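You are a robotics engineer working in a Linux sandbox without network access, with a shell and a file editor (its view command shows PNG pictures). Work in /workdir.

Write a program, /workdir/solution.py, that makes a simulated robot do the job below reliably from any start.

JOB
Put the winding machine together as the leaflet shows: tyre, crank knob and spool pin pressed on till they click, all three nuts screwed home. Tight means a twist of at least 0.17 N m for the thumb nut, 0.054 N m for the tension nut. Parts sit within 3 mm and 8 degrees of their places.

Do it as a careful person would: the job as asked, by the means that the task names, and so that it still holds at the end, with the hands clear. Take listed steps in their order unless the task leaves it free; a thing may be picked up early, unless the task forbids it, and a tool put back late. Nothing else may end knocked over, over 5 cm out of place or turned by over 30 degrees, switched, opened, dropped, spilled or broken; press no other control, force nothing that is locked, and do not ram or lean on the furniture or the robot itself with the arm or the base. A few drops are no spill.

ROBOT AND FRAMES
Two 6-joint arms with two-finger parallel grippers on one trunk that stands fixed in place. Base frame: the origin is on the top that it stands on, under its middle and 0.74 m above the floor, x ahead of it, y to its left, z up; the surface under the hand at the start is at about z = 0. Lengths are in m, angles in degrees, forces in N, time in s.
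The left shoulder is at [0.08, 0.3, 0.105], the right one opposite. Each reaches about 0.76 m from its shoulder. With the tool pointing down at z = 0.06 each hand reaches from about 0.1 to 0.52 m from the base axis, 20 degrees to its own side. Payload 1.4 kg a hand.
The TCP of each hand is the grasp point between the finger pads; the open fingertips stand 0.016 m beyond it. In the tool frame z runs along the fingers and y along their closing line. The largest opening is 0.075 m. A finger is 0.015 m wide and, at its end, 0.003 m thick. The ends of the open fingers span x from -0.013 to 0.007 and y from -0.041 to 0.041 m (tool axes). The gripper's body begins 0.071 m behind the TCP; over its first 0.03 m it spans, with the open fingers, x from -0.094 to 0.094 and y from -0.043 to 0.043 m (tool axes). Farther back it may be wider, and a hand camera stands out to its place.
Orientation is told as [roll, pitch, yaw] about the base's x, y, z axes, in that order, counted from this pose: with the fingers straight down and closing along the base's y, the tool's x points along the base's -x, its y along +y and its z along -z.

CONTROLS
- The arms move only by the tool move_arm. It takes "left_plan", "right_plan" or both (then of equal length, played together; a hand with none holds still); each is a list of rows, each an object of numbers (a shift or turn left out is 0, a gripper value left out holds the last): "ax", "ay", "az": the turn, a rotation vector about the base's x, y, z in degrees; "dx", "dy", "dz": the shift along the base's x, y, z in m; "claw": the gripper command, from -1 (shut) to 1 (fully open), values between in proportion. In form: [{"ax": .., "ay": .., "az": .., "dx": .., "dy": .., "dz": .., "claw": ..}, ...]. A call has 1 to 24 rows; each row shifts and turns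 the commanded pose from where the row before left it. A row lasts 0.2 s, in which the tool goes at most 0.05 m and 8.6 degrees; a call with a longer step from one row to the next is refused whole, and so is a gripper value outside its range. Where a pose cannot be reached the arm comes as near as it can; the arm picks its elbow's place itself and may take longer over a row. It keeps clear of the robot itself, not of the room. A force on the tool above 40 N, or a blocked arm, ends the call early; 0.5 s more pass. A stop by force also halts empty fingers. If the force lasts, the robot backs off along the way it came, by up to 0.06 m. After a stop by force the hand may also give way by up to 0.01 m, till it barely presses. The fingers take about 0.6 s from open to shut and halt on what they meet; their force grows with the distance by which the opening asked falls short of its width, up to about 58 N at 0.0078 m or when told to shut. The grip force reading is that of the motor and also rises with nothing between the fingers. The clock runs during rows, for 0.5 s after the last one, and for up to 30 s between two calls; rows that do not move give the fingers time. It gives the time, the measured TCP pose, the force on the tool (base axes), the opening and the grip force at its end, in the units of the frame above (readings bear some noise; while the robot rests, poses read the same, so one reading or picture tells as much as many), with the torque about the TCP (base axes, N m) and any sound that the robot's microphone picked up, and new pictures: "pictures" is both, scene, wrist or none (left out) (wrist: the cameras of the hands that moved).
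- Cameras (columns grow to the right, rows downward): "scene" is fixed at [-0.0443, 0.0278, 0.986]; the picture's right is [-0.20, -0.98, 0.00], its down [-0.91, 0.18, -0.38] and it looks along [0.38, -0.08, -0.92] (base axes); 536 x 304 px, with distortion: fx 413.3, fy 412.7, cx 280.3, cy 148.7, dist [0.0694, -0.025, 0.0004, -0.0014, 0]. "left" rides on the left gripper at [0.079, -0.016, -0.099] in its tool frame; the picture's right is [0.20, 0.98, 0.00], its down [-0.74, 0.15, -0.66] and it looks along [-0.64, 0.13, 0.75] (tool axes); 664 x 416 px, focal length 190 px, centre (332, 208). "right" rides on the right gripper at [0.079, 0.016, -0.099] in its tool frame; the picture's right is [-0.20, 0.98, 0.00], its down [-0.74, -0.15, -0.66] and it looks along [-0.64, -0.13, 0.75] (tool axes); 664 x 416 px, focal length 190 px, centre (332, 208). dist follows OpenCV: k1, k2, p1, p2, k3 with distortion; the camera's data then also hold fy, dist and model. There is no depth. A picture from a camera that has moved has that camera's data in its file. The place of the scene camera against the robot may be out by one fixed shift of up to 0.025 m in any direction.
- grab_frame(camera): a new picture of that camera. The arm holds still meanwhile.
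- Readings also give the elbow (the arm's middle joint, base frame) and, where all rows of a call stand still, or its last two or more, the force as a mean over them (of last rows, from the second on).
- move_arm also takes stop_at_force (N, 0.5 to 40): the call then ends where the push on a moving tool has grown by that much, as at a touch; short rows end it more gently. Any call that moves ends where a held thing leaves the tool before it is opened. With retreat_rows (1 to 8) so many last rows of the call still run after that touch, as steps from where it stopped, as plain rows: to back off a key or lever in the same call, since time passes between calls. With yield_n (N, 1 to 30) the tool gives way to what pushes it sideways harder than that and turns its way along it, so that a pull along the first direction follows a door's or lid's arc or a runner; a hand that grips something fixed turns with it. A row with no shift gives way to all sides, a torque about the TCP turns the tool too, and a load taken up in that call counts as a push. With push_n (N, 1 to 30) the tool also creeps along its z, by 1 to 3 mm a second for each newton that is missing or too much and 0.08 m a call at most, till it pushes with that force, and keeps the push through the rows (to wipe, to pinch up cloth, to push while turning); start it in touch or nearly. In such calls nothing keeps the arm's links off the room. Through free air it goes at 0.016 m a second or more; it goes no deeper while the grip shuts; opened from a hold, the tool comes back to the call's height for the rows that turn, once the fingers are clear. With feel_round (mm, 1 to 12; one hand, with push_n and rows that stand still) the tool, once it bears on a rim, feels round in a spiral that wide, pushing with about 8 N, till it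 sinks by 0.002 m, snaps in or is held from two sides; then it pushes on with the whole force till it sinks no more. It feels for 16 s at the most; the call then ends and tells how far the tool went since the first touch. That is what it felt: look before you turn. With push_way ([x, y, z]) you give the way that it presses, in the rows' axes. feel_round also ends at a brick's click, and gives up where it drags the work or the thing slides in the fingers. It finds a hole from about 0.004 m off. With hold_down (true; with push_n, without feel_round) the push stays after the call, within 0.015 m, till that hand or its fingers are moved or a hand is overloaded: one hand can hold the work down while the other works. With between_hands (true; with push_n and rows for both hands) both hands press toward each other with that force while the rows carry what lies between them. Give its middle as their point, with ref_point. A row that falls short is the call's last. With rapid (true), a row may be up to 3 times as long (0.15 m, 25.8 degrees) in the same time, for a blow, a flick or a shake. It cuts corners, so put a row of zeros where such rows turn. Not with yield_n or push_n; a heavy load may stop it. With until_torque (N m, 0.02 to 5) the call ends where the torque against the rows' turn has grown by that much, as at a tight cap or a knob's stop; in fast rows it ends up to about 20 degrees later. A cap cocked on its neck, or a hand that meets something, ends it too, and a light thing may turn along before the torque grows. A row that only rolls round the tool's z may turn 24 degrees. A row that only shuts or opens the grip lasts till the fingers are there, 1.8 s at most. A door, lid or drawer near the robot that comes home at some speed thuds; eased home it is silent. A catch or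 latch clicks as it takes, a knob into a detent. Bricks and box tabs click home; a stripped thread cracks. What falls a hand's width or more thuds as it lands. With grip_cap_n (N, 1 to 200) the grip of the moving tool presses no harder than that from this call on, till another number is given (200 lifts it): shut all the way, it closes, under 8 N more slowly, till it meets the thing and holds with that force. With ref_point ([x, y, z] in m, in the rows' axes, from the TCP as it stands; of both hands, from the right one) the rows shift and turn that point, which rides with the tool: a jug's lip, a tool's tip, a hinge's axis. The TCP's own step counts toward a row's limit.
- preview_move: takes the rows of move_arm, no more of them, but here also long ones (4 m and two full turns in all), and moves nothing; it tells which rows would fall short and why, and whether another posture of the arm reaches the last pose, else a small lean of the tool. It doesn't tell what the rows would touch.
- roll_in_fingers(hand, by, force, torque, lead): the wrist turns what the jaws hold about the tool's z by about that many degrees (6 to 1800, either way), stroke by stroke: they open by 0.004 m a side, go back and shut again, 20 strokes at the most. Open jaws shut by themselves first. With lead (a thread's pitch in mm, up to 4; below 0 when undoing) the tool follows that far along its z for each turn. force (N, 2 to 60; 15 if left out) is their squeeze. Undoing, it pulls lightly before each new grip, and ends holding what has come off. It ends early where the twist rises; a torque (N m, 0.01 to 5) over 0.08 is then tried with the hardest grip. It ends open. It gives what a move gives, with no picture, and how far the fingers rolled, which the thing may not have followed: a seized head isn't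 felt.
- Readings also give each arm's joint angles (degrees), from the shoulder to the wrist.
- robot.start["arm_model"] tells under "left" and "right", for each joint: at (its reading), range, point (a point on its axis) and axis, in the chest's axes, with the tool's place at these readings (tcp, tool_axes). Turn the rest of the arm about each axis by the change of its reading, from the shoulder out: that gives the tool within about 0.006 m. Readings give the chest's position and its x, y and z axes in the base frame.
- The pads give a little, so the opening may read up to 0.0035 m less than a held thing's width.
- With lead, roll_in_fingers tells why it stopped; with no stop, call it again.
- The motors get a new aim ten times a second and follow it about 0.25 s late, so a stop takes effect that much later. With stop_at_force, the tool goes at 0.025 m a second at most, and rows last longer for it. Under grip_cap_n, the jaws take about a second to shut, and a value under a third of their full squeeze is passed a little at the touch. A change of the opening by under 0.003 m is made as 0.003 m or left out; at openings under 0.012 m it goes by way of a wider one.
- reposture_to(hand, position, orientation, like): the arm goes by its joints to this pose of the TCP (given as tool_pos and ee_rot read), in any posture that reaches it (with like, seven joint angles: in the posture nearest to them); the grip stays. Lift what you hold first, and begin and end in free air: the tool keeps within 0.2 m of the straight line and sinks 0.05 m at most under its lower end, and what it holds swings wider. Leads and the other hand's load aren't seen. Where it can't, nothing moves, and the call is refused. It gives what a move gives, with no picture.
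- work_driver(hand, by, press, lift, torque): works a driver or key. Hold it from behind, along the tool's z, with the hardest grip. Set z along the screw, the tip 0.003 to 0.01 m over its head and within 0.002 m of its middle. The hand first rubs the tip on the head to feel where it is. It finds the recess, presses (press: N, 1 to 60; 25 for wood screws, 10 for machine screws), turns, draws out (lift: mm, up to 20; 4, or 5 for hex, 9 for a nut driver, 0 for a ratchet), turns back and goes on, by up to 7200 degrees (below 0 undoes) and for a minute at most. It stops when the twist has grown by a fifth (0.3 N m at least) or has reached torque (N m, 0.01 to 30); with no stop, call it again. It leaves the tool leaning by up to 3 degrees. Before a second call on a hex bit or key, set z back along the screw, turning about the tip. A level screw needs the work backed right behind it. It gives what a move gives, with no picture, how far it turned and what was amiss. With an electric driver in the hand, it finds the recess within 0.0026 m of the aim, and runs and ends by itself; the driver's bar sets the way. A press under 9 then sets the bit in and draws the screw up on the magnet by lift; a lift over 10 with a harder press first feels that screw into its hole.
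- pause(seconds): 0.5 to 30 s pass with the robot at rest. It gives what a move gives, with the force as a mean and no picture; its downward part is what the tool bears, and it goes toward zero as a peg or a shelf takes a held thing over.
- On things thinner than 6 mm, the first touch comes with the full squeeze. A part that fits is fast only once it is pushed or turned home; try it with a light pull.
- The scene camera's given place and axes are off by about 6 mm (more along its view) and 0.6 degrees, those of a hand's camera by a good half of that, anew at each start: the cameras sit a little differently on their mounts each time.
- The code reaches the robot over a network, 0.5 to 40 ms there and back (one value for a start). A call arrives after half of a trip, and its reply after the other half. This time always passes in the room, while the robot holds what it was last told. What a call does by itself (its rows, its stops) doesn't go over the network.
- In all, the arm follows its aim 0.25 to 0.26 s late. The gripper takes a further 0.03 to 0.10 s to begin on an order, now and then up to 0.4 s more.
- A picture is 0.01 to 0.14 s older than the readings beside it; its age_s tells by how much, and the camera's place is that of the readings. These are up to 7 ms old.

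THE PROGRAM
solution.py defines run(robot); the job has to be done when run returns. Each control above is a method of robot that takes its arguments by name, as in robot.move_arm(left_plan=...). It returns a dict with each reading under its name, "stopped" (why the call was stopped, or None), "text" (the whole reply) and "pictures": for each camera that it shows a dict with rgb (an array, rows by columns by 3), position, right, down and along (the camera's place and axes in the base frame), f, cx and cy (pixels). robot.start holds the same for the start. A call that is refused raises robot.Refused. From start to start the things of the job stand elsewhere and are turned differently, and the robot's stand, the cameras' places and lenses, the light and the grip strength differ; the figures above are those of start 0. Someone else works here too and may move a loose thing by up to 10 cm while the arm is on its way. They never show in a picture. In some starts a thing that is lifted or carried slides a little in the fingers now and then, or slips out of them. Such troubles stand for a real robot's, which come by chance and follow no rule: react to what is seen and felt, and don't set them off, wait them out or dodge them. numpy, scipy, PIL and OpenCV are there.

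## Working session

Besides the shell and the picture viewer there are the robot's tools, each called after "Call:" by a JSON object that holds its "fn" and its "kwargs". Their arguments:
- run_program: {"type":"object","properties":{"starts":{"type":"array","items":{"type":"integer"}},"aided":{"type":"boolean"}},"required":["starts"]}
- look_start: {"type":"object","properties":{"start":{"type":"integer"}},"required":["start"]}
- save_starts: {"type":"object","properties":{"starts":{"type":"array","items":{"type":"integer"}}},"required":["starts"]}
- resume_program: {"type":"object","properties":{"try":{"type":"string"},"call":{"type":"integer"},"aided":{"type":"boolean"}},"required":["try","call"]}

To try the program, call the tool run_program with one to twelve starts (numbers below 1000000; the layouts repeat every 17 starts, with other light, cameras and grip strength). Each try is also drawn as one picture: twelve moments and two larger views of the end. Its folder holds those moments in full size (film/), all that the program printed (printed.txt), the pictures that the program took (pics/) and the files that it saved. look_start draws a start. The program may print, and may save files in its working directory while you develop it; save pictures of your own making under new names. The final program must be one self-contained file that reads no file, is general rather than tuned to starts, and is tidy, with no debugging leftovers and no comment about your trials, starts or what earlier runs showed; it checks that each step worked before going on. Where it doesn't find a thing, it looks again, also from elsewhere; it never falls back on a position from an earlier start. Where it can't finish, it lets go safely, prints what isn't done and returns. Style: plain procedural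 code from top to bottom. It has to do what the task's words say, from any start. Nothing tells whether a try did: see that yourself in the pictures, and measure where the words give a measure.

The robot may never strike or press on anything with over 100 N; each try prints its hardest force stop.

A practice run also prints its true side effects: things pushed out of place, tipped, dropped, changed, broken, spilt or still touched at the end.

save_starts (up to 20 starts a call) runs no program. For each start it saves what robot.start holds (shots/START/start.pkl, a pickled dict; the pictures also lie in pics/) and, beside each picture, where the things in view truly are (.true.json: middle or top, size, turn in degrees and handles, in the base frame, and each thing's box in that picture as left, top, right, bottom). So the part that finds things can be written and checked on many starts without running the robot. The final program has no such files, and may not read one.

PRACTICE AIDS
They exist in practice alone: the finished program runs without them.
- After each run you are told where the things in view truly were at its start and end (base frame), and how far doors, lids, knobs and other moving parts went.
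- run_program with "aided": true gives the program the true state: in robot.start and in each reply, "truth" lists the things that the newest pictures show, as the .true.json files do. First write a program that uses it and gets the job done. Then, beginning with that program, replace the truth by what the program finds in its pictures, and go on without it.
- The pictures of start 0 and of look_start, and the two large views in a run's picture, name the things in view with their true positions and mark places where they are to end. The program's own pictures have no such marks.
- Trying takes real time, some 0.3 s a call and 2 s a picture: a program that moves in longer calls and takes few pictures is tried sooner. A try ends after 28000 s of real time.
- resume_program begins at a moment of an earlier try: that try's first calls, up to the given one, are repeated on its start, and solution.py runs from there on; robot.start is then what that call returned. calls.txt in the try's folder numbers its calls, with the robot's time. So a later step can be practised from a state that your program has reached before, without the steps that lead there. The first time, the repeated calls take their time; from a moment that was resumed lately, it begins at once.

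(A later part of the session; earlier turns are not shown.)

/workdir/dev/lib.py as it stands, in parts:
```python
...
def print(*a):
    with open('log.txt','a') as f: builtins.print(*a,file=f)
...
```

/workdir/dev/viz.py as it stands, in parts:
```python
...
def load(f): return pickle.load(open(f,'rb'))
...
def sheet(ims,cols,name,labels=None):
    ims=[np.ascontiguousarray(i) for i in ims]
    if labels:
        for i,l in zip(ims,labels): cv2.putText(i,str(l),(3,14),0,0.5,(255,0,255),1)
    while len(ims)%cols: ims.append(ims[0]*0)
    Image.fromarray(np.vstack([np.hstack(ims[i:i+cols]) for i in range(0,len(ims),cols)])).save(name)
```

```bash
cd /workdir/dev; cat meas.py plate0.py shapes.py viz.py; ls ../tmp; cat ../tmp/m4.py; cat ../solution.py; nproc; free -m
```

```text
from geo import *
from viz import *
def terms(shot,body,T,reach,screens=(),about=None,sig=None,wt=None):
    P,uv,n,out=visible_edges(shot,body,T,screens)
    if len(P)<3: return np.zeros((6,6)),np.zeros(6),0,0
    e,c=edge_offsets(shot,uv,n,reach); g=pixel_gradient(shot,P,n)
    Jm=np.c_[g,cross(P-(T[:3,3] if about is None else about),g)]
    sig=sig or max(0.4,reach*0.5)
    w=c/(1+(e/sig)**2)**2/sig**2*np.where(out,1,0.3 if wt is None else wt)
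    return Jm.T@(Jm*w[:,None]),Jm.T@(w*e),np.sum(c/(1+(e/0.5)**2)),len(P)
def hough(shots,Ts,rmax,z0,z1,res=0.1,gain=1):
    "ring / wall evidence in (r,z); Ts = pose of the axis frame per shot"
    r,z=np.meshgrid(np.arange(0,rmax,res)*MM,np.arange(z1,z0,-res)*MM)
    ring=0;nr=0;wall=0;nw=0;col=0
    for sh,T in zip(shots,Ts):
        eye=carry(inv(T),sh['pose'][:3,3]); a0=np.arctan2(eye[1],eye[0])
        def resp(a,wallmode):
            o=np.stack([np.cos(a)+0*r,np.sin(a)+0*r,0*r],-1); P=carry(T,o*r[...,None]+z[...,None]*Z)
            d=(Z+0*o if wallmode else cross(Z,o))@T[:3,:3].T; uv=pixels(sh,P); t=unit(pixels(sh,P+1e-4*d)-uv)
            gx=sample(sh['gx'],uv,cv2.INTER_CUBIC);gy=sample(sh['gy'],uv,cv2.INTER_CUBIC)
            ac=((gx*t[...,1:]-gy*t[...,:1])**2).sum(-1); al=((gx*t[...,:1]+gy*t[...,1:])**2).sum(-1)
            ok=in_picture(sh,uv)*sh.get('w',1); return np.sqrt(np.maximum(ac-al,0))*ok,ok,sample(sh['image'],uv)*ok[...,None]
        for a in a0+np.radians([-150,-110,-70,-30,0,30,70,110,150,180]):
            v,ok,_=resp(a,False); ring=ring+v; nr=nr+ok
        for sd in(-1,1):
            v,ok,c=resp(a0+sd*np.arccos(np.clip(r/np.hypot(*eye[:2]),0,1)),True); wall=wall+v; nw=nw+ok; col=col+c
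    out=[]
    for a in (ring/(nr+1e-6),wall/(nw+1e-6)):
        out.append(cv2.applyColorMap((255*np.clip(gain*a/a.max(),0,1)).astype('u1'),cv2.COLORMAP_TURBO)[...,::-1].copy())
    out.append((col/(nw[...,None]+1e-6)).astype('u1'))
    for im in out:
        for v in range(0,int(rmax)+1):
            cv2.line(im,(int(v/res),0),(int(v/res),10 if v%5 else im.shape[0]),(255,255,255),1)
        for v in range(int(z0)+1,int(z1)+1):
            y=int((z1-v)/res); cv2.line(im,(0,y),(5 if v%5 else im.shape[1],y),(255,255,255),1)
            if v%5==0: cv2.putText(im,str(v),(im.shape[1]-22,y-2),0,0.4,(255,255,255))
    return np.hstack(out)
def overlay(shot,items,centre,half=45,k=5,screens=()):
    u,v=pixels(shot,np.array(centre)); A=np.array([[k,0,k*(half-u)],[0,k,k*(half-v)]],float)
    im=cv2.warpAffine(shot['image'].astype('u1'),A,(2*half*k,2*half*k),flags=cv2.INTER_CUBIC)
    for body,T in items:
        P,uv,n,out=visible_edges(shot,body,T,screens)
        for q,o in zip(uv@A[:,:2].T+A[:,2],out): cv2.circle(im,(int(round(q[0]*16)),int(round(q[1]*16))),16,(0,255,255) if o else (255,0,255),-1,cv2.LINE_AA,4)
    return im[::-1,::-1]
import numpy as np, cv2
from scipy.spatial.transform import Rotation as Rot
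F=190.5; C=np.array([331.5,207.5])
def pix(P): return P[...,:2]/P[...,2:]*F+C
def sample(img,uv):
    return cv2.remap(img,uv[...,0].astype('f4'),uv[...,1].astype('f4'),cv2.INTER_LINEAR,borderMode=cv2.BORDER_REPLICATE)
def outline(R,t,T=0.010,b=0.0005,L=0.102,W=0.066):
    c=-R.T@t; P=[];D=[];N=[];B=[]
    for n,d,h,l in(((1,0),(0,1),L,W),((-1,0),(0,-1),L,W),((0,1),(-1,0),W,L),((0,-1),(1,0),W,L)):
        n=np.r_[n,0.];d=np.r_[d,0.]
        prof=np.array([(h,0),(h,T-b),(h-b,T)])
        k=np.argmax((prof[:,0]-c@n)/(c[2]-prof[:,1]))
        s=np.arange(-l+0.004,l-0.0035,0.002)
        P.append(n*prof[k,0]+[0,0,prof[k,1]]+s[:,None]*d); D.append(np.tile(d,(len(s),1))); N.append(np.tile(n,(len(s),1))); B.append(np.full(len(s),k))
    return map(np.concatenate,(P,D,N,B))
def measure(img,R,t,rng,**kw):
    P,D,N,B=outline(R,t,**kw); Pc=P@R.T+t
    ok=Pc[:,2]>0.02; P,D,N,B,Pc=P[ok],D[ok],N[ok],B[ok],Pc[ok]
    uv=pix(Pc); d=pix(Pc+1e-4*D@R.T)-uv; n=np.c_[d[:,1],-d[:,0]]; n/=np.linalg.norm(n,axis=1)[:,None]
    n*=np.sign(np.sum(n*(pix(Pc+1e-4*N@R.T)-uv),1))[:,None]
    s=np.arange(-rng-3,rng+3.01,0.5); q=uv[:,None]+s[:,None]*n[:,None]
    ins=(q[...,0]>1)&(q[...,0]<662)&(q[...,1]>1)&(q[...,1]<414)
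    I=sample(img,q); g=(I[...,1]-I[...,0])/(I[...,1]+I[...,0]+20)
    sc=np.minimum(g[:,:-12]-0.06,0.15).clip(0)*((0.02-g[:,12:]).clip(0,0.06))*(I[:,12:,0]>85)*ins[:,:-12]*ins[:,12:]*(g[:,4:-8]-g[:,8:-4]).clip(0)
    k=sc.argmax(1); r=np.arange(len(k)); ok=sc[r,k]>1e-4
    w=sample(img[...,0]**2.2,q)[r[:,None],k[:,None]+np.arange(13)]; lo=w[:,:2].mean(1); hi=w[:,-2:].mean(1)
    dw=np.diff(w,axis=1).clip(0)**2
    off=s[k]+(dw@(np.arange(12)*0.5+0.25))/(dw.sum(1)+1e-6)
    return P[ok],n[ok],(uv+off[:,None]*n)[ok],B[ok]
def jac(Pc,n,o):
    gr=np.c_[n*F/Pc[:,2:],-F*np.sum(n*Pc[:,:2],1)/Pc[:,2]**2]
    return np.c_[gr,np.cross(Pc-o,gr)]
def fit(rgb,R,t,**kw):
    img=rgb.astype('f4'); x=np.zeros(6); Wp=np.diag(1/np.r_[[0.01]*3,[0.08]*3]**2)
    for rng,sig in((30,8),(20,4),(8,1.5),(3,0.6),(2,0.3),(2,0.3)):
        P,n,tg,B=measure(img,R,t,rng,**kw)
        if len(P)<20: return None
        for it in range(4):
            Pc=P@R.T+t; e=np.sum((tg-pix(Pc))*n,1); Jm=jac(Pc,n,0); w=1/(1+(e/sig)**2)**2/sig**2 if rng<20 else 1/(1+(e/sig)**2)/sig**2
            H=Jm.T@(Jm*w[:,None])+Wp; dx=np.linalg.solve(H,Jm.T@(w*e)-Wp@x); x+=dx
            dR=Rot.from_rotvec(dx[3:]).as_matrix(); R=dR@R; t=dR@t+dx[:3]
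    return dict(R=R,t=t,e=e,H=H,P=P,n=n,tg=tg,B=B)
from geo import *
def rect(a,b): return box(-a,a,-b,b)
POSTS=dict(A=(-72,-22),spindle=(-25.6,-22),wheel=(26,-22),B=(82,-22),tension=(-45,38),stub=(55,42))
def mkplate(L=102,W=66,T=10,b=0.8,pin=26,stub=18,lt=53,tt=43):
    long_=[(0,T),(3,T),(3,lt-2),(1.8,lt),(0,lt)]
    short=lambda t:[(0,T),(3,T),(3,t-1.3),(1.7,t),(0,t)]
    return shape(loft((0,rect(L,W)),(T-b,rect(L,W)),(T,rect(L-b,W-b)),step=3),
        lathe(long_,POSTS['A']),lathe(long_,POSTS['B']),lathe(short(pin),POSTS['spindle']),lathe(short(pin),POSTS['wheel']),lathe(short(stub),POSTS['stub']),
        lathe([(0,T),(8,T),(8,17),(3.5,17),(3.5,30),(2.5,31),(2.5,tt-1.2),(1.5,tt),(0,tt)],POSTS['tension']))
import pickle, numpy as np, cv2,glob
from PIL import Image
def load(f): return pickle.load(open(f,'rb'))
def proj(p,P):
    P=np.asarray(P)-p['position']; z=P@p['along']
    return np.stack([P@p['right']/z*p['f']+p['cx'],P@p['down']/z*p['f']+p['cy']],-1)
def upright(p,c,half=0.03,n=440,up=(0,0,1)):
    "virtual camera looking at c"
    d=np.array(c)-p['position']; D=np.linalg.norm(d); d/=D
    r=np.cross(d,up); r/=np.linalg.norm(r); dn=np.cross(d,r)
    s=np.linspace(-half,half,n); U,V=np.meshgrid(s,s)
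    uv=proj(p,np.array(c)+U[...,None]*r+V[...,None]*dn).astype('f4')
    return cv2.remap(p['rgb'],uv[...,0]-.5,uv[...,1]-.5,cv2.INTER_CUBIC)
def sheet(ims,cols,name,labels=None):
    ims=[np.ascontiguousarray(i) for i in ims]
    if labels:
        for i,l in zip(ims,labels): cv2.putText(i,str(l),(3,14),0,0.5,(255,0,255),1)
    while len(ims)%cols: ims.append(ims[0]*0)
    Image.fromarray(np.vstack([np.hstack(ims[i:i+cols]) for i in range(0,len(ims),cols)])).save(name)
a.png
a.py
b.png
ba.py
cal.pkl
fitall.py
leaf_bot.png
leaf_mid.png
leaf_top.png
m0.png
m1.png
m2.png
m2.py
m3.py
m4.py
model.py
mont.py
patch.py
posts.py
rect.py
side.pkl
import sys;sys.path.insert(0,'tmp')
from model import *
from scipy.optimize import least_squares
rv=lambda v:Rot.from_rotvec(v).as_matrix()
def run(s,h,use):
    D=prep(s,h); arm=Arm(load(f'shots/{s}/start.pkl'),h)
    for i,d in enumerate(D):
        dq=d['q']-D[i-1]['q']; d['dir']=np.clip((D[i-1]['dir'] if i else 0)+dq/0.004,-1,1)
        d['p'],d['R']=arm.fk(d['q']); o=d['o']
        d['Rm']=d['R'].T@o['Rc']; d['tm']=d['R'].T@(o['pc']-d['p'])
        d['W']=np.linalg.cholesky(np.linalg.inv(np.linalg.inv(d['H'])+d['Jq']@d['Jq'].T*np.radians(0.1)**2)).T
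    pr=np.array([0.05]*6+[0.004]*3+[0.01]*3+[0.0004]*2+[0.005]+[(0.005 if 'root' in use else 1e-6)]*3+[(0.02 if 'root' in use else 1e-6)]*3+[0.01 if 'dir' in use else 1e-6]*6+[0.003 if 'tau' in use else 1e-7]*6+[0.02 if 'tool' in use else 1e-7]*3+[1e-7,0.003,0.003,0.003,0.003,0.003]*1)
    if 'stau' not in use: pr[-6:]=1e-7
    def res(z,raw=False):
        x=z*pr; out=[]
        for d in D:
            o=d['o']; p,R=arm.fk(d['q']+x[:6]+x[21:27]*d['dir']+x[27:33]*d['tau']+x[36:42]*np.tanh(d['tau']/0.1))
            Rr=rv(x[18:21]); p=Rr@p+x[15:18]; R=Rr@R@rv(x[33:36])
            Rc=R@d['Rm']; pc=p+R@d['tm']+Rc@x[6:9]; Rc=Rc@rv(x[9:12])
            Rt=rv([0,0,x[14]])@o['Rp']@o['R'].T; pt=o['tp']+[x[12],x[13],0]-Rt@o['t']
            e=np.r_[pt-pc,Rot.from_matrix(Rt@Rc.T).as_rotvec()]
            out.append(np.r_[e[:3]+np.cross(e[3:],o['tp']-pc),e[3:]] if raw else d['W']@e)
        return np.array(out) if raw else np.r_[np.concatenate(out),z]
    z=least_squares(res,np.zeros(len(pr)),max_nfev=5,method='trf').x; x=z*pr; r=res(z,True)
    print(s,h[0],use,'%.0f'%np.sum(res(z)**2),r[:,:3].std(0)*1e3,np.degrees(r[:,3:].std(0)),end=' ')
    if 'dir' in use: print(np.degrees(x[21:27]),end='')
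    if 'tau' in use: print(np.degrees(x[27:33]),end='')
    if 'root' in use: print(x[15:18]*1e3,np.degrees(x[18:21]),end='')
    if 'stau' in use: print(np.degrees(x[36:42]),end='')
    print()
for s,h in((0,'left'),(5,'right'),(9,'left')):
    for use in([],['dir'],['dir','root'],['dir','tau'],['dir','stau']): run(s,h,use)
import sys; sys.path.insert(0,'/workdir/dev')
from lib import *
def side(h,tgt,az,dist,zc,pitch=-57,tag=''):
    R=rpy(0,pitch,az); a=np.radians(az)
    c=np.array([tgt[0]-dist*np.cos(a),tgt[1]-dist*np.sin(a),zc])
    p=c-R@CAM[h]
    if not reach(h,p,R): print('UNREACH',h,p); return
    p0,Rc=pose(h)
    go(h,[p0[0],p0[1],0.12],Rc)
    go(h,[p[0],p[1],0.12],R)
    go(h,p,R,step=0.02)
    snap(h,tag)
def run(robot):
    init(robot)
    T={}
    for t in robot.start['truth']: T.setdefault(t['name'],[]).append(np.array(t['centre']))
    b=T['winding machine base'][0]
    for h,s in(('left',1),('right',-1)):
        go(h,[0.42,0.3*s,0.3],rpy(0,-80,20*s))
        for c in(1,0.6,0.2,-0.2,-0.6,-0.8,-1,1):
            mv(h,claw=c,hold=3); snap(h,'finger')
    go('left',[0.3,0.1,0.13],rpy(0,0,0))
    for p,r in(([0.3,-0.03,0.2],(0,-65,80)),([0.27,-0.03,0.16],(0,-55,70))):
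        go('right',p,rpy(*r)); snap('right','hand')
        for y in(-90,):
            go('left',[0.3,0.1,0.13],rpy(0,0,y)); snap('right','hand')
        go('left',[0.3,0.1,0.13],rpy(0,0,0))
    go('right',[0.3,-0.3,0.14],rpy(0,-20,0))
    for h,s,names in(('left',1,('winder spindle','tension disc','tension nut','winder spool','steel bobbin','crank knob')),('right',-1,('drive wheel','crank arm','thumb nut','spacer','bearing bar'))):
        go(h,[0.36,0.3*s,0.13],rpy(0,-50,0))
        for n in names:
            for c in T[n][-1:]:
                az=np.degrees(np.arctan2(c[1]-0.3*s,c[0]-0.06))
                for da in(-20,20):
                    side(h,c,az+da,0.075 if n!='drive wheel' else 0.1,0.068,-55,tag=n)
        if h=='left':
            for da in(-20,20): side(h,[0.405,0.245],da-10,0.075,0.068,-55,tag='spool pin')
        for dx,dy,az in((0,0,50),(0.03,0,30),(-0.03,0,75),(0,0,85)):
            side(h,b+[dx,dy,0],-az*s,0.125,0.075,-52,tag='base')
        go(h,[0.3,0.3*s,0.14],rpy(0,-10,0))
2
               total        used        free      shared  buff/cache   available
Mem:            3984         344        3203          13         659        3640
Swap:              0           0           0
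```

View /workdir/start0/pics/000_scene.png

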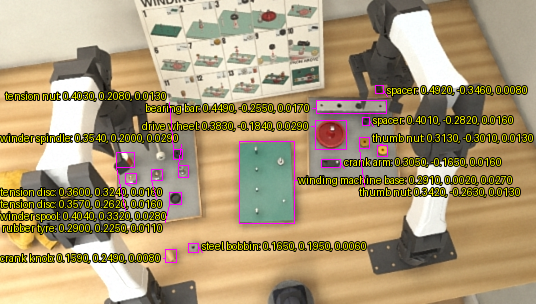

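View /workdir/tmp/leaf_mid.png

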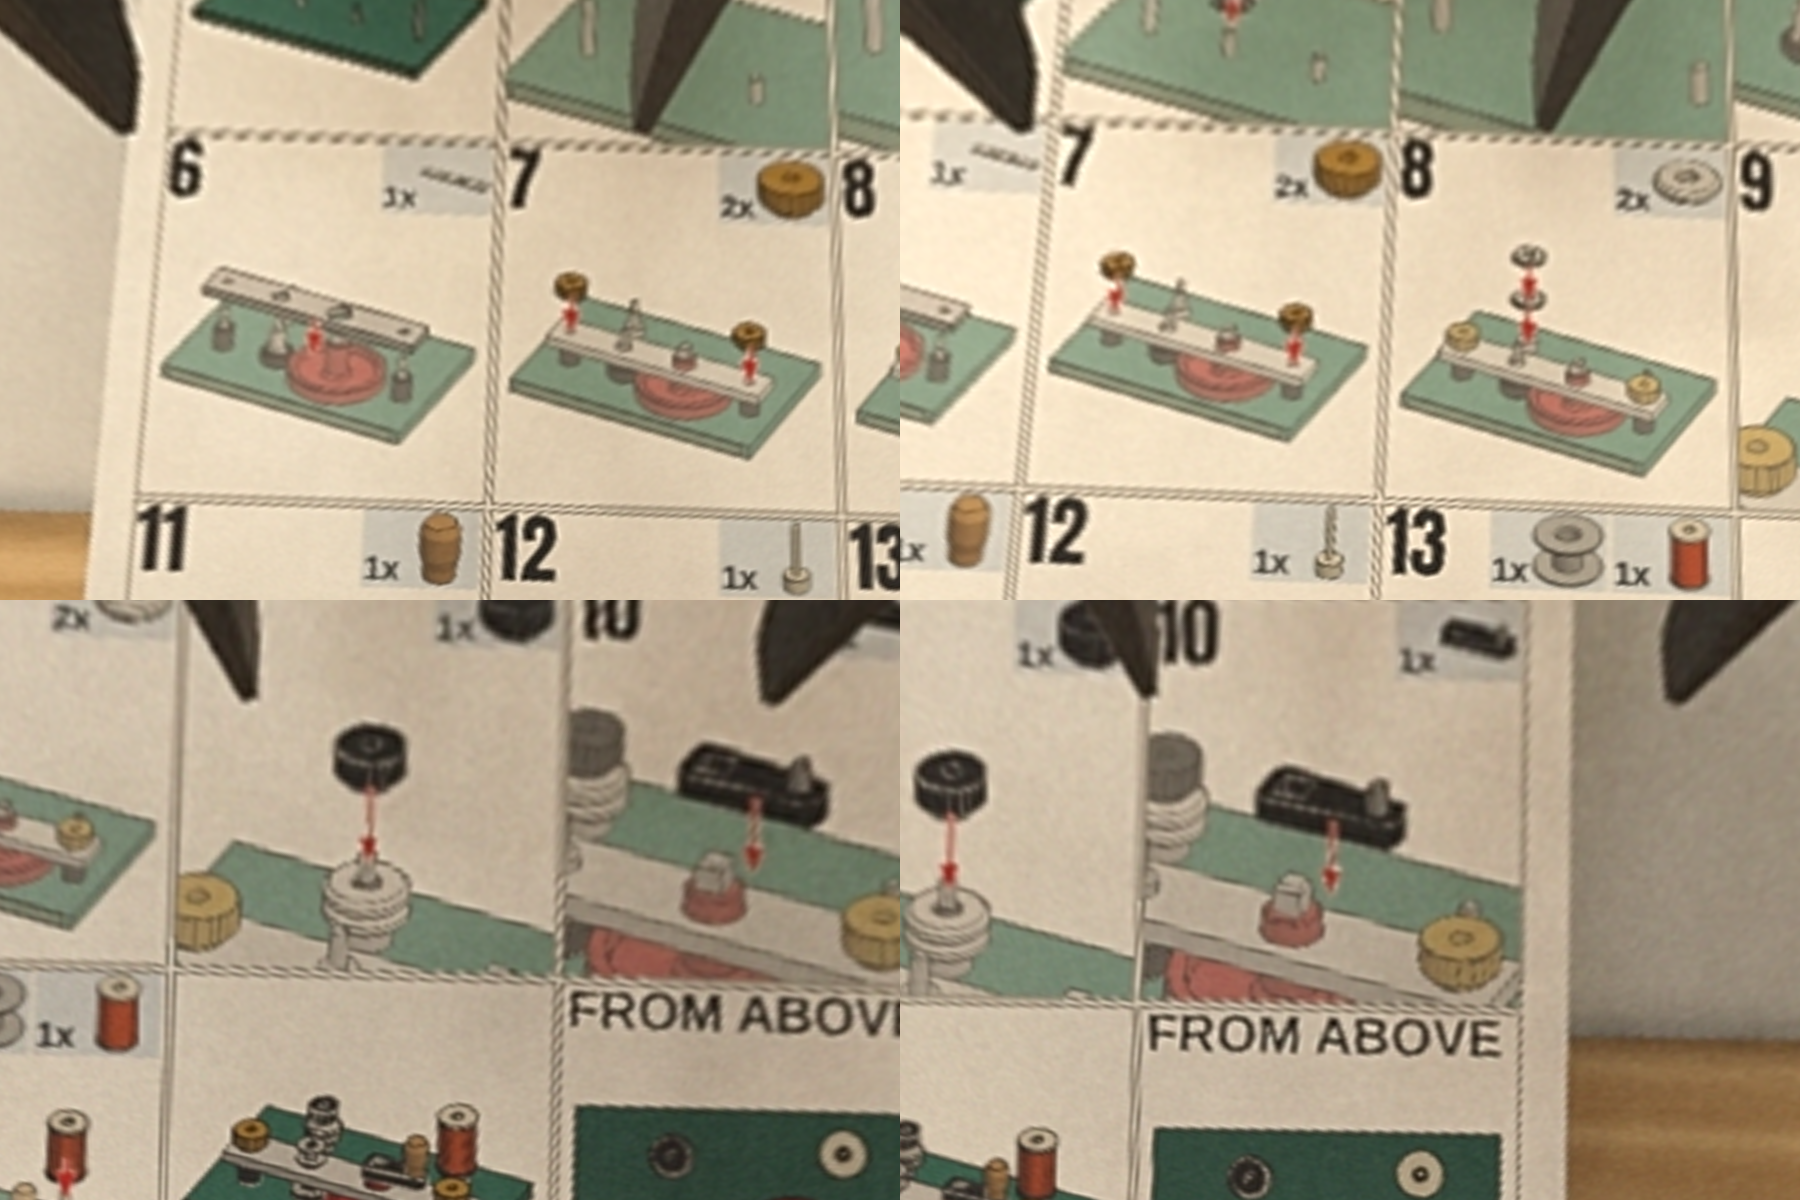

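```bash
cd /workdir; python -c "
import pickle,json,glob,numpy as np
d=pickle.load(open('shots/0/start.pkl','rb'))
print(d.keys())
t=json.load(open(glob.glob('shots/0/pics/*scene.true.json')[0]))
print(json.dumps(t)[:1800])
for s in range(17):
    T={}
    for f in glob.glob(f'shots/{s}/pics/*.true.json'):
        t=json.load(open(f))
        t=t if isinstance(t,list) else t.get('things',t)
        for x in t: T[(x['name'],tuple(x.get('centre',[])))]=x
    b=[x for x in T.values() if 'base' in x['name']][0]
    print(s,b['centre'],{k:v for k,v in b.items() if k not in('name','centre','box','size')})
"; cat runs/007_start5/printed.txt | tail -30
```

```text
dict_keys(['stopped', 'text', 'time', 'left_tool_pos', 'left_ee_rot', 'left_force', 'left_ft_torque', 'left_width', 'left_gripper_force', 'left_joint angles', 'left_elbow', 'right_tool_pos', 'right_ee_rot', 'right_force', 'right_ft_torque', 'right_width', 'right_gripper_force', 'right_joint angles', 'right_elbow', 'chest position', 'chest axes', 'pictures', 'arm_model'])
{"time_s": 0.0, "things": [{"name": "winding machine base", "centre": [0.291, 0.002, 0.027], "size": [0.204, 0.132, 0.053], "yaw": 171.0, "tilt": 0, "foot_top_z": [0.0, 0.053], "box": [239, 141, 294, 223]}, {"name": "winder spindle", "centre": [0.354, 0.2, 0.029], "size": [0.022, 0.021, 0.046], "yaw": -93.0, "tilt": 0, "foot_top_z": [0.006, 0.052], "box": [178, 165, 188, 177]}, {"name": "drive wheel", "centre": [0.383, -0.184, 0.029], "size": [0.076, 0.076, 0.046], "yaw": -102.0, "tilt": 0, "foot_top_z": [0.006, 0.052], "box": [315, 120, 346, 149]}, {"name": "spacer", "centre": [0.492, -0.346, 0.008], "size": [0.016, 0.015, 0.02], "yaw": 81.0, "tilt": 90, "foot_top_z": [-0.003, 0.019], "box": [375, 85, 383, 93]}, {"name": "spacer", "centre": [0.401, -0.282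, 0.016], "size": [0.016, 0.015, 0.02], "yaw": -31.0, "tilt": 0, "foot_top_z": [0.006, 0.026], "box": [362, 117, 369, 125]}, {"name": "bearing bar", "centre": [0.449, -0.255, 0.017], "size": [0.182, 0.03, 0.008], "yaw": -102.0, "tilt": 0, "foot_top_z": [0.013, 0.021], "box": [316, 100, 386, 113]}, {"name": "crank arm", "centre": [0.305, -0.165, 0.016], "size": [0.045, 0.019, 0.019], "yaw": -102.0, "tilt": 0, "foot_top_z": [0.006, 0.025], "box": [321, 159, 340, 167]}, {"name": "steel bobbin", "centre": [0.165, 0.195, 0.006], "size": [0.02, 0.02, 0.012], "yaw": -102.0, "tilt": 0, "foot_top_z": [0.0, 0.012], "box": [188, 243, 198, 252]}, {"name": "tension disc", "centre": [0.36, 0.324, 0.016], "size": [0.026, 0.026, 0.006], "yaw": -93.0, "tilt": 0, "foot_top_z": [0.013, 0.019], "box": [125, 173, 136, 183]}, {"name": "tension disc", "centre": [0.357, 0.262, 0.016], "size": [0.026, 0.026, 0.006], "yaw": -93.0, "tilt": 0, "foot_top_z": [0.013, 0.019], "box": [151, 169, 162, 180]}, {"name": "winder spool", "centre": [0.404, 0
0 [0.291, 0.002, 0.027] {'yaw': 171.0, 'tilt': 0, 'foot_top_z': [0.0, 0.053]}
1 [0.333, 0.016, 0.027] {'yaw': 153.0, 'tilt': 0, 'foot_top_z': [0.0, 0.053]}
2 [0.353, 0.118, 0.027] {'yaw': -107.0, 'tilt': 0, 'foot_top_z': [0.0, 0.053]}
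3 [0.349, 0.076, 0.027] {'yaw': -6.0, 'tilt': 0, 'foot_top_z': [0.0, 0.053]}
4 [0.366, 0.12, 0.027] {'yaw': -176.0, 'tilt': 0, 'foot_top_z': [0.0, 0.053]}
5 [0.289, -0.004, 0.027] {'yaw': 1.0, 'tilt': 0, 'foot_top_z': [0.0, 0.053]}
6 [0.389, 0.024, 0.027] {'yaw': 16.0, 'tilt': 0, 'foot_top_z': [0.0, 0.053]}
7 [0.292, -0.023, 0.027] {'yaw': -177.0, 'tilt': 0, 'foot_top_z': [0.0, 0.053]}
8 [0.291, 0.011, 0.027] {'yaw': -124.0, 'tilt': 0, 'foot_top_z': [0.0, 0.053]}
9 [0.299, 0.013, 0.027] {'yaw': 150.0, 'tilt': 0, 'foot_top_z': [0.0, 0.053]}
10 [0.285, 0.134, 0.027] {'yaw': 10.0, 'tilt': 0, 'foot_top_z': [0.0, 0.053]}
11 [0.341, 0.016, 0.027] {'yaw': 24.0, 'tilt': 0, 'foot_top_z': [0.0, 0.053]}
12 [0.298, 0.096, 0.027] {'yaw': -95.0, 'tilt': 0, 'foot_top_z': [0.0, 0.053]}
13 [0.342, -0.028, 0.027] {'yaw': 160.0, 'tilt': 0, 'foot_top_z': [0.0, 0.053]}
14 [0.239, -0.089, 0.027] {'yaw': -28.0, 'tilt': 0, 'foot_top_z': [0.0, 0.053]}
15 [0.378, -0.039, 0.027] {'yaw': -24.0, 'tilt': 0, 'foot_top_z': [0.0, 0.053]}
16 [0.299, -0.01, 0.027] {'yaw': 5.0, 'tilt': 0, 'foot_top_z': [0.0, 0.053]}
```

```bash
cd /workdir; cat > tmp/a.py <<'E'
import sys;sys.path.insert(0,'dev')
from viz import *
ims=[];lab=[]
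for i in (0,2,5,8,10,13):
    r=load('runs/007_start5/s%03d.pkl'%i); im=r['pic']['rgb'][::-1,::-1]
    g=(255*(im/255.)**0.6).astype('u1')
    ims.append(g); lab.append('%s %.4f'%(r['cam'],r['state'][r['cam']+'_width']))
sheet(ims,3,'tmp/a.png',lab)
ims=[]
for i in (16,17,18,19):
    r=load('runs/007_start5/s%03d.pkl'%i); im=r['pic']['rgb'][::-1,::-1]
    ims.append((255*(im/255.)**0.6).astype('u1'))
sheet(ims,2,'tmp/b.png')
E
python tmp/a.py
```

```text
(no output)
```

View /workdir/tmp/a.png

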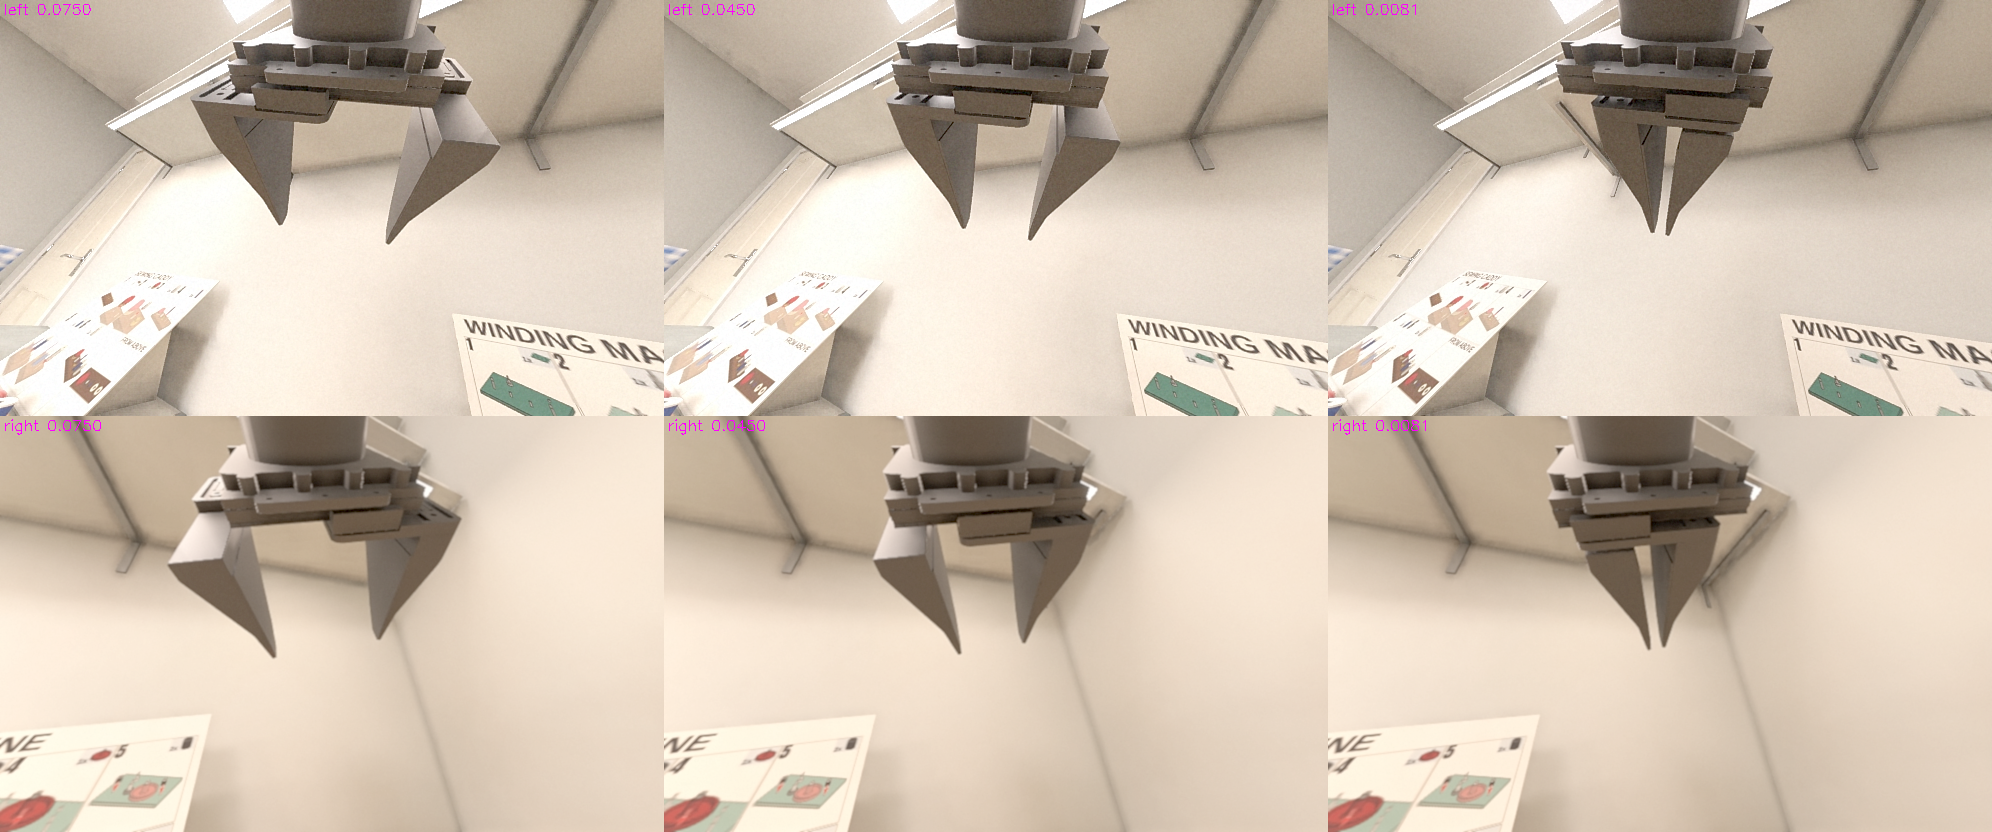

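View /workdir/tmp/b.png

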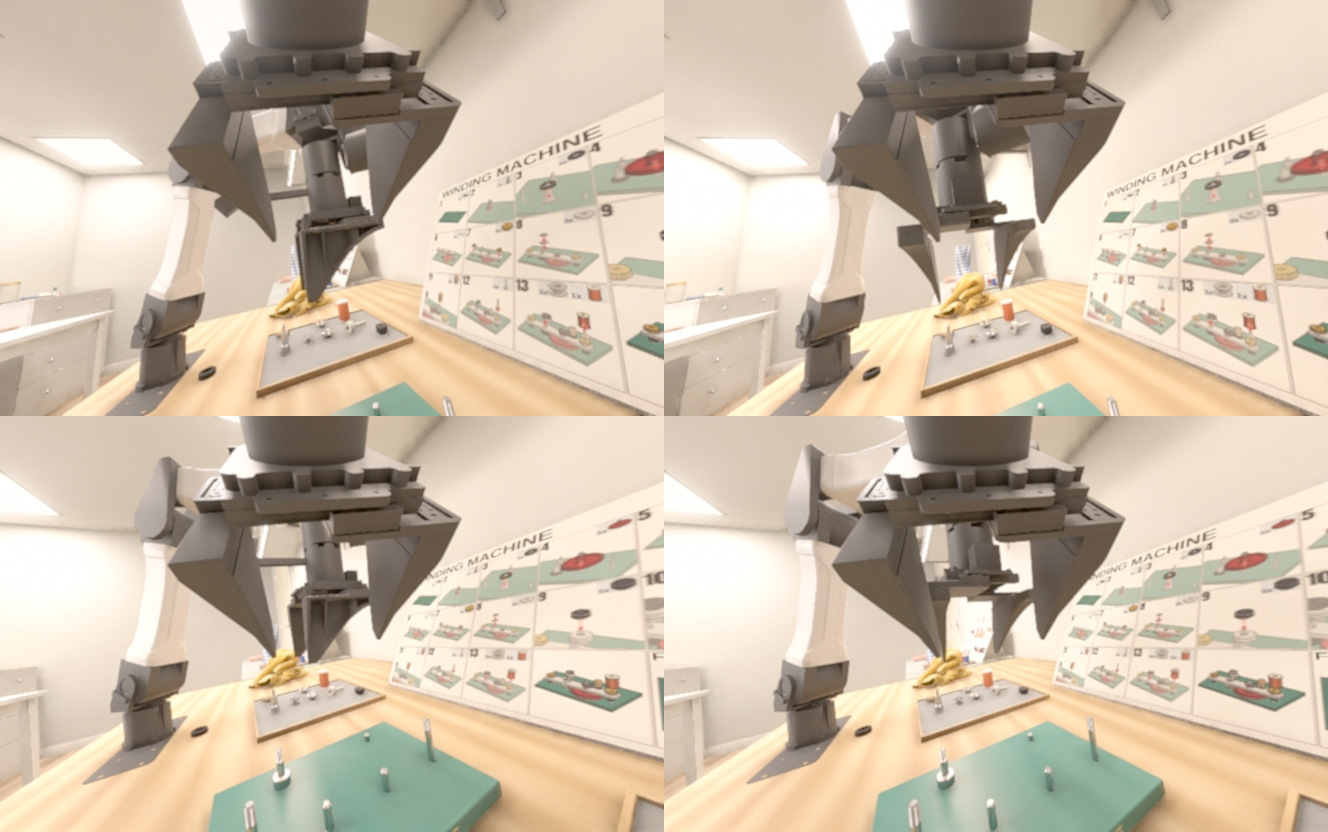

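```bash
cd /workdir; cat > tmp/a.py <<'E'
import sys;sys.path.insert(0,'dev')
from viz import *
ims=[]
def crop(i,x0,y0,w,h,k,flip=False):
    r=load('runs/007_start5/s%03d.pkl'%i); im=r['pic']['rgb'][::-1,::-1]
    if flip: im=im[:,::-1]
    g=(255*(im/255.)**0.55).astype('u1')
    return cv2.resize(g[y0:y0+h,x0:x0+w],None,fx=k,fy=k,interpolation=cv2.INTER_CUBIC)
a=np.hstack([crop(8,180,80,330,180,4,True),crop(13,260,80,150,180,4,True)])
b=np.hstack([crop(16,280,190,120,120,6),crop(17,220,190,200,120,6)])
Image.fromarray(np.vstack([a,b])).save('tmp/a.png')
E
python tmp/a.py
```

```text
(no output)
```

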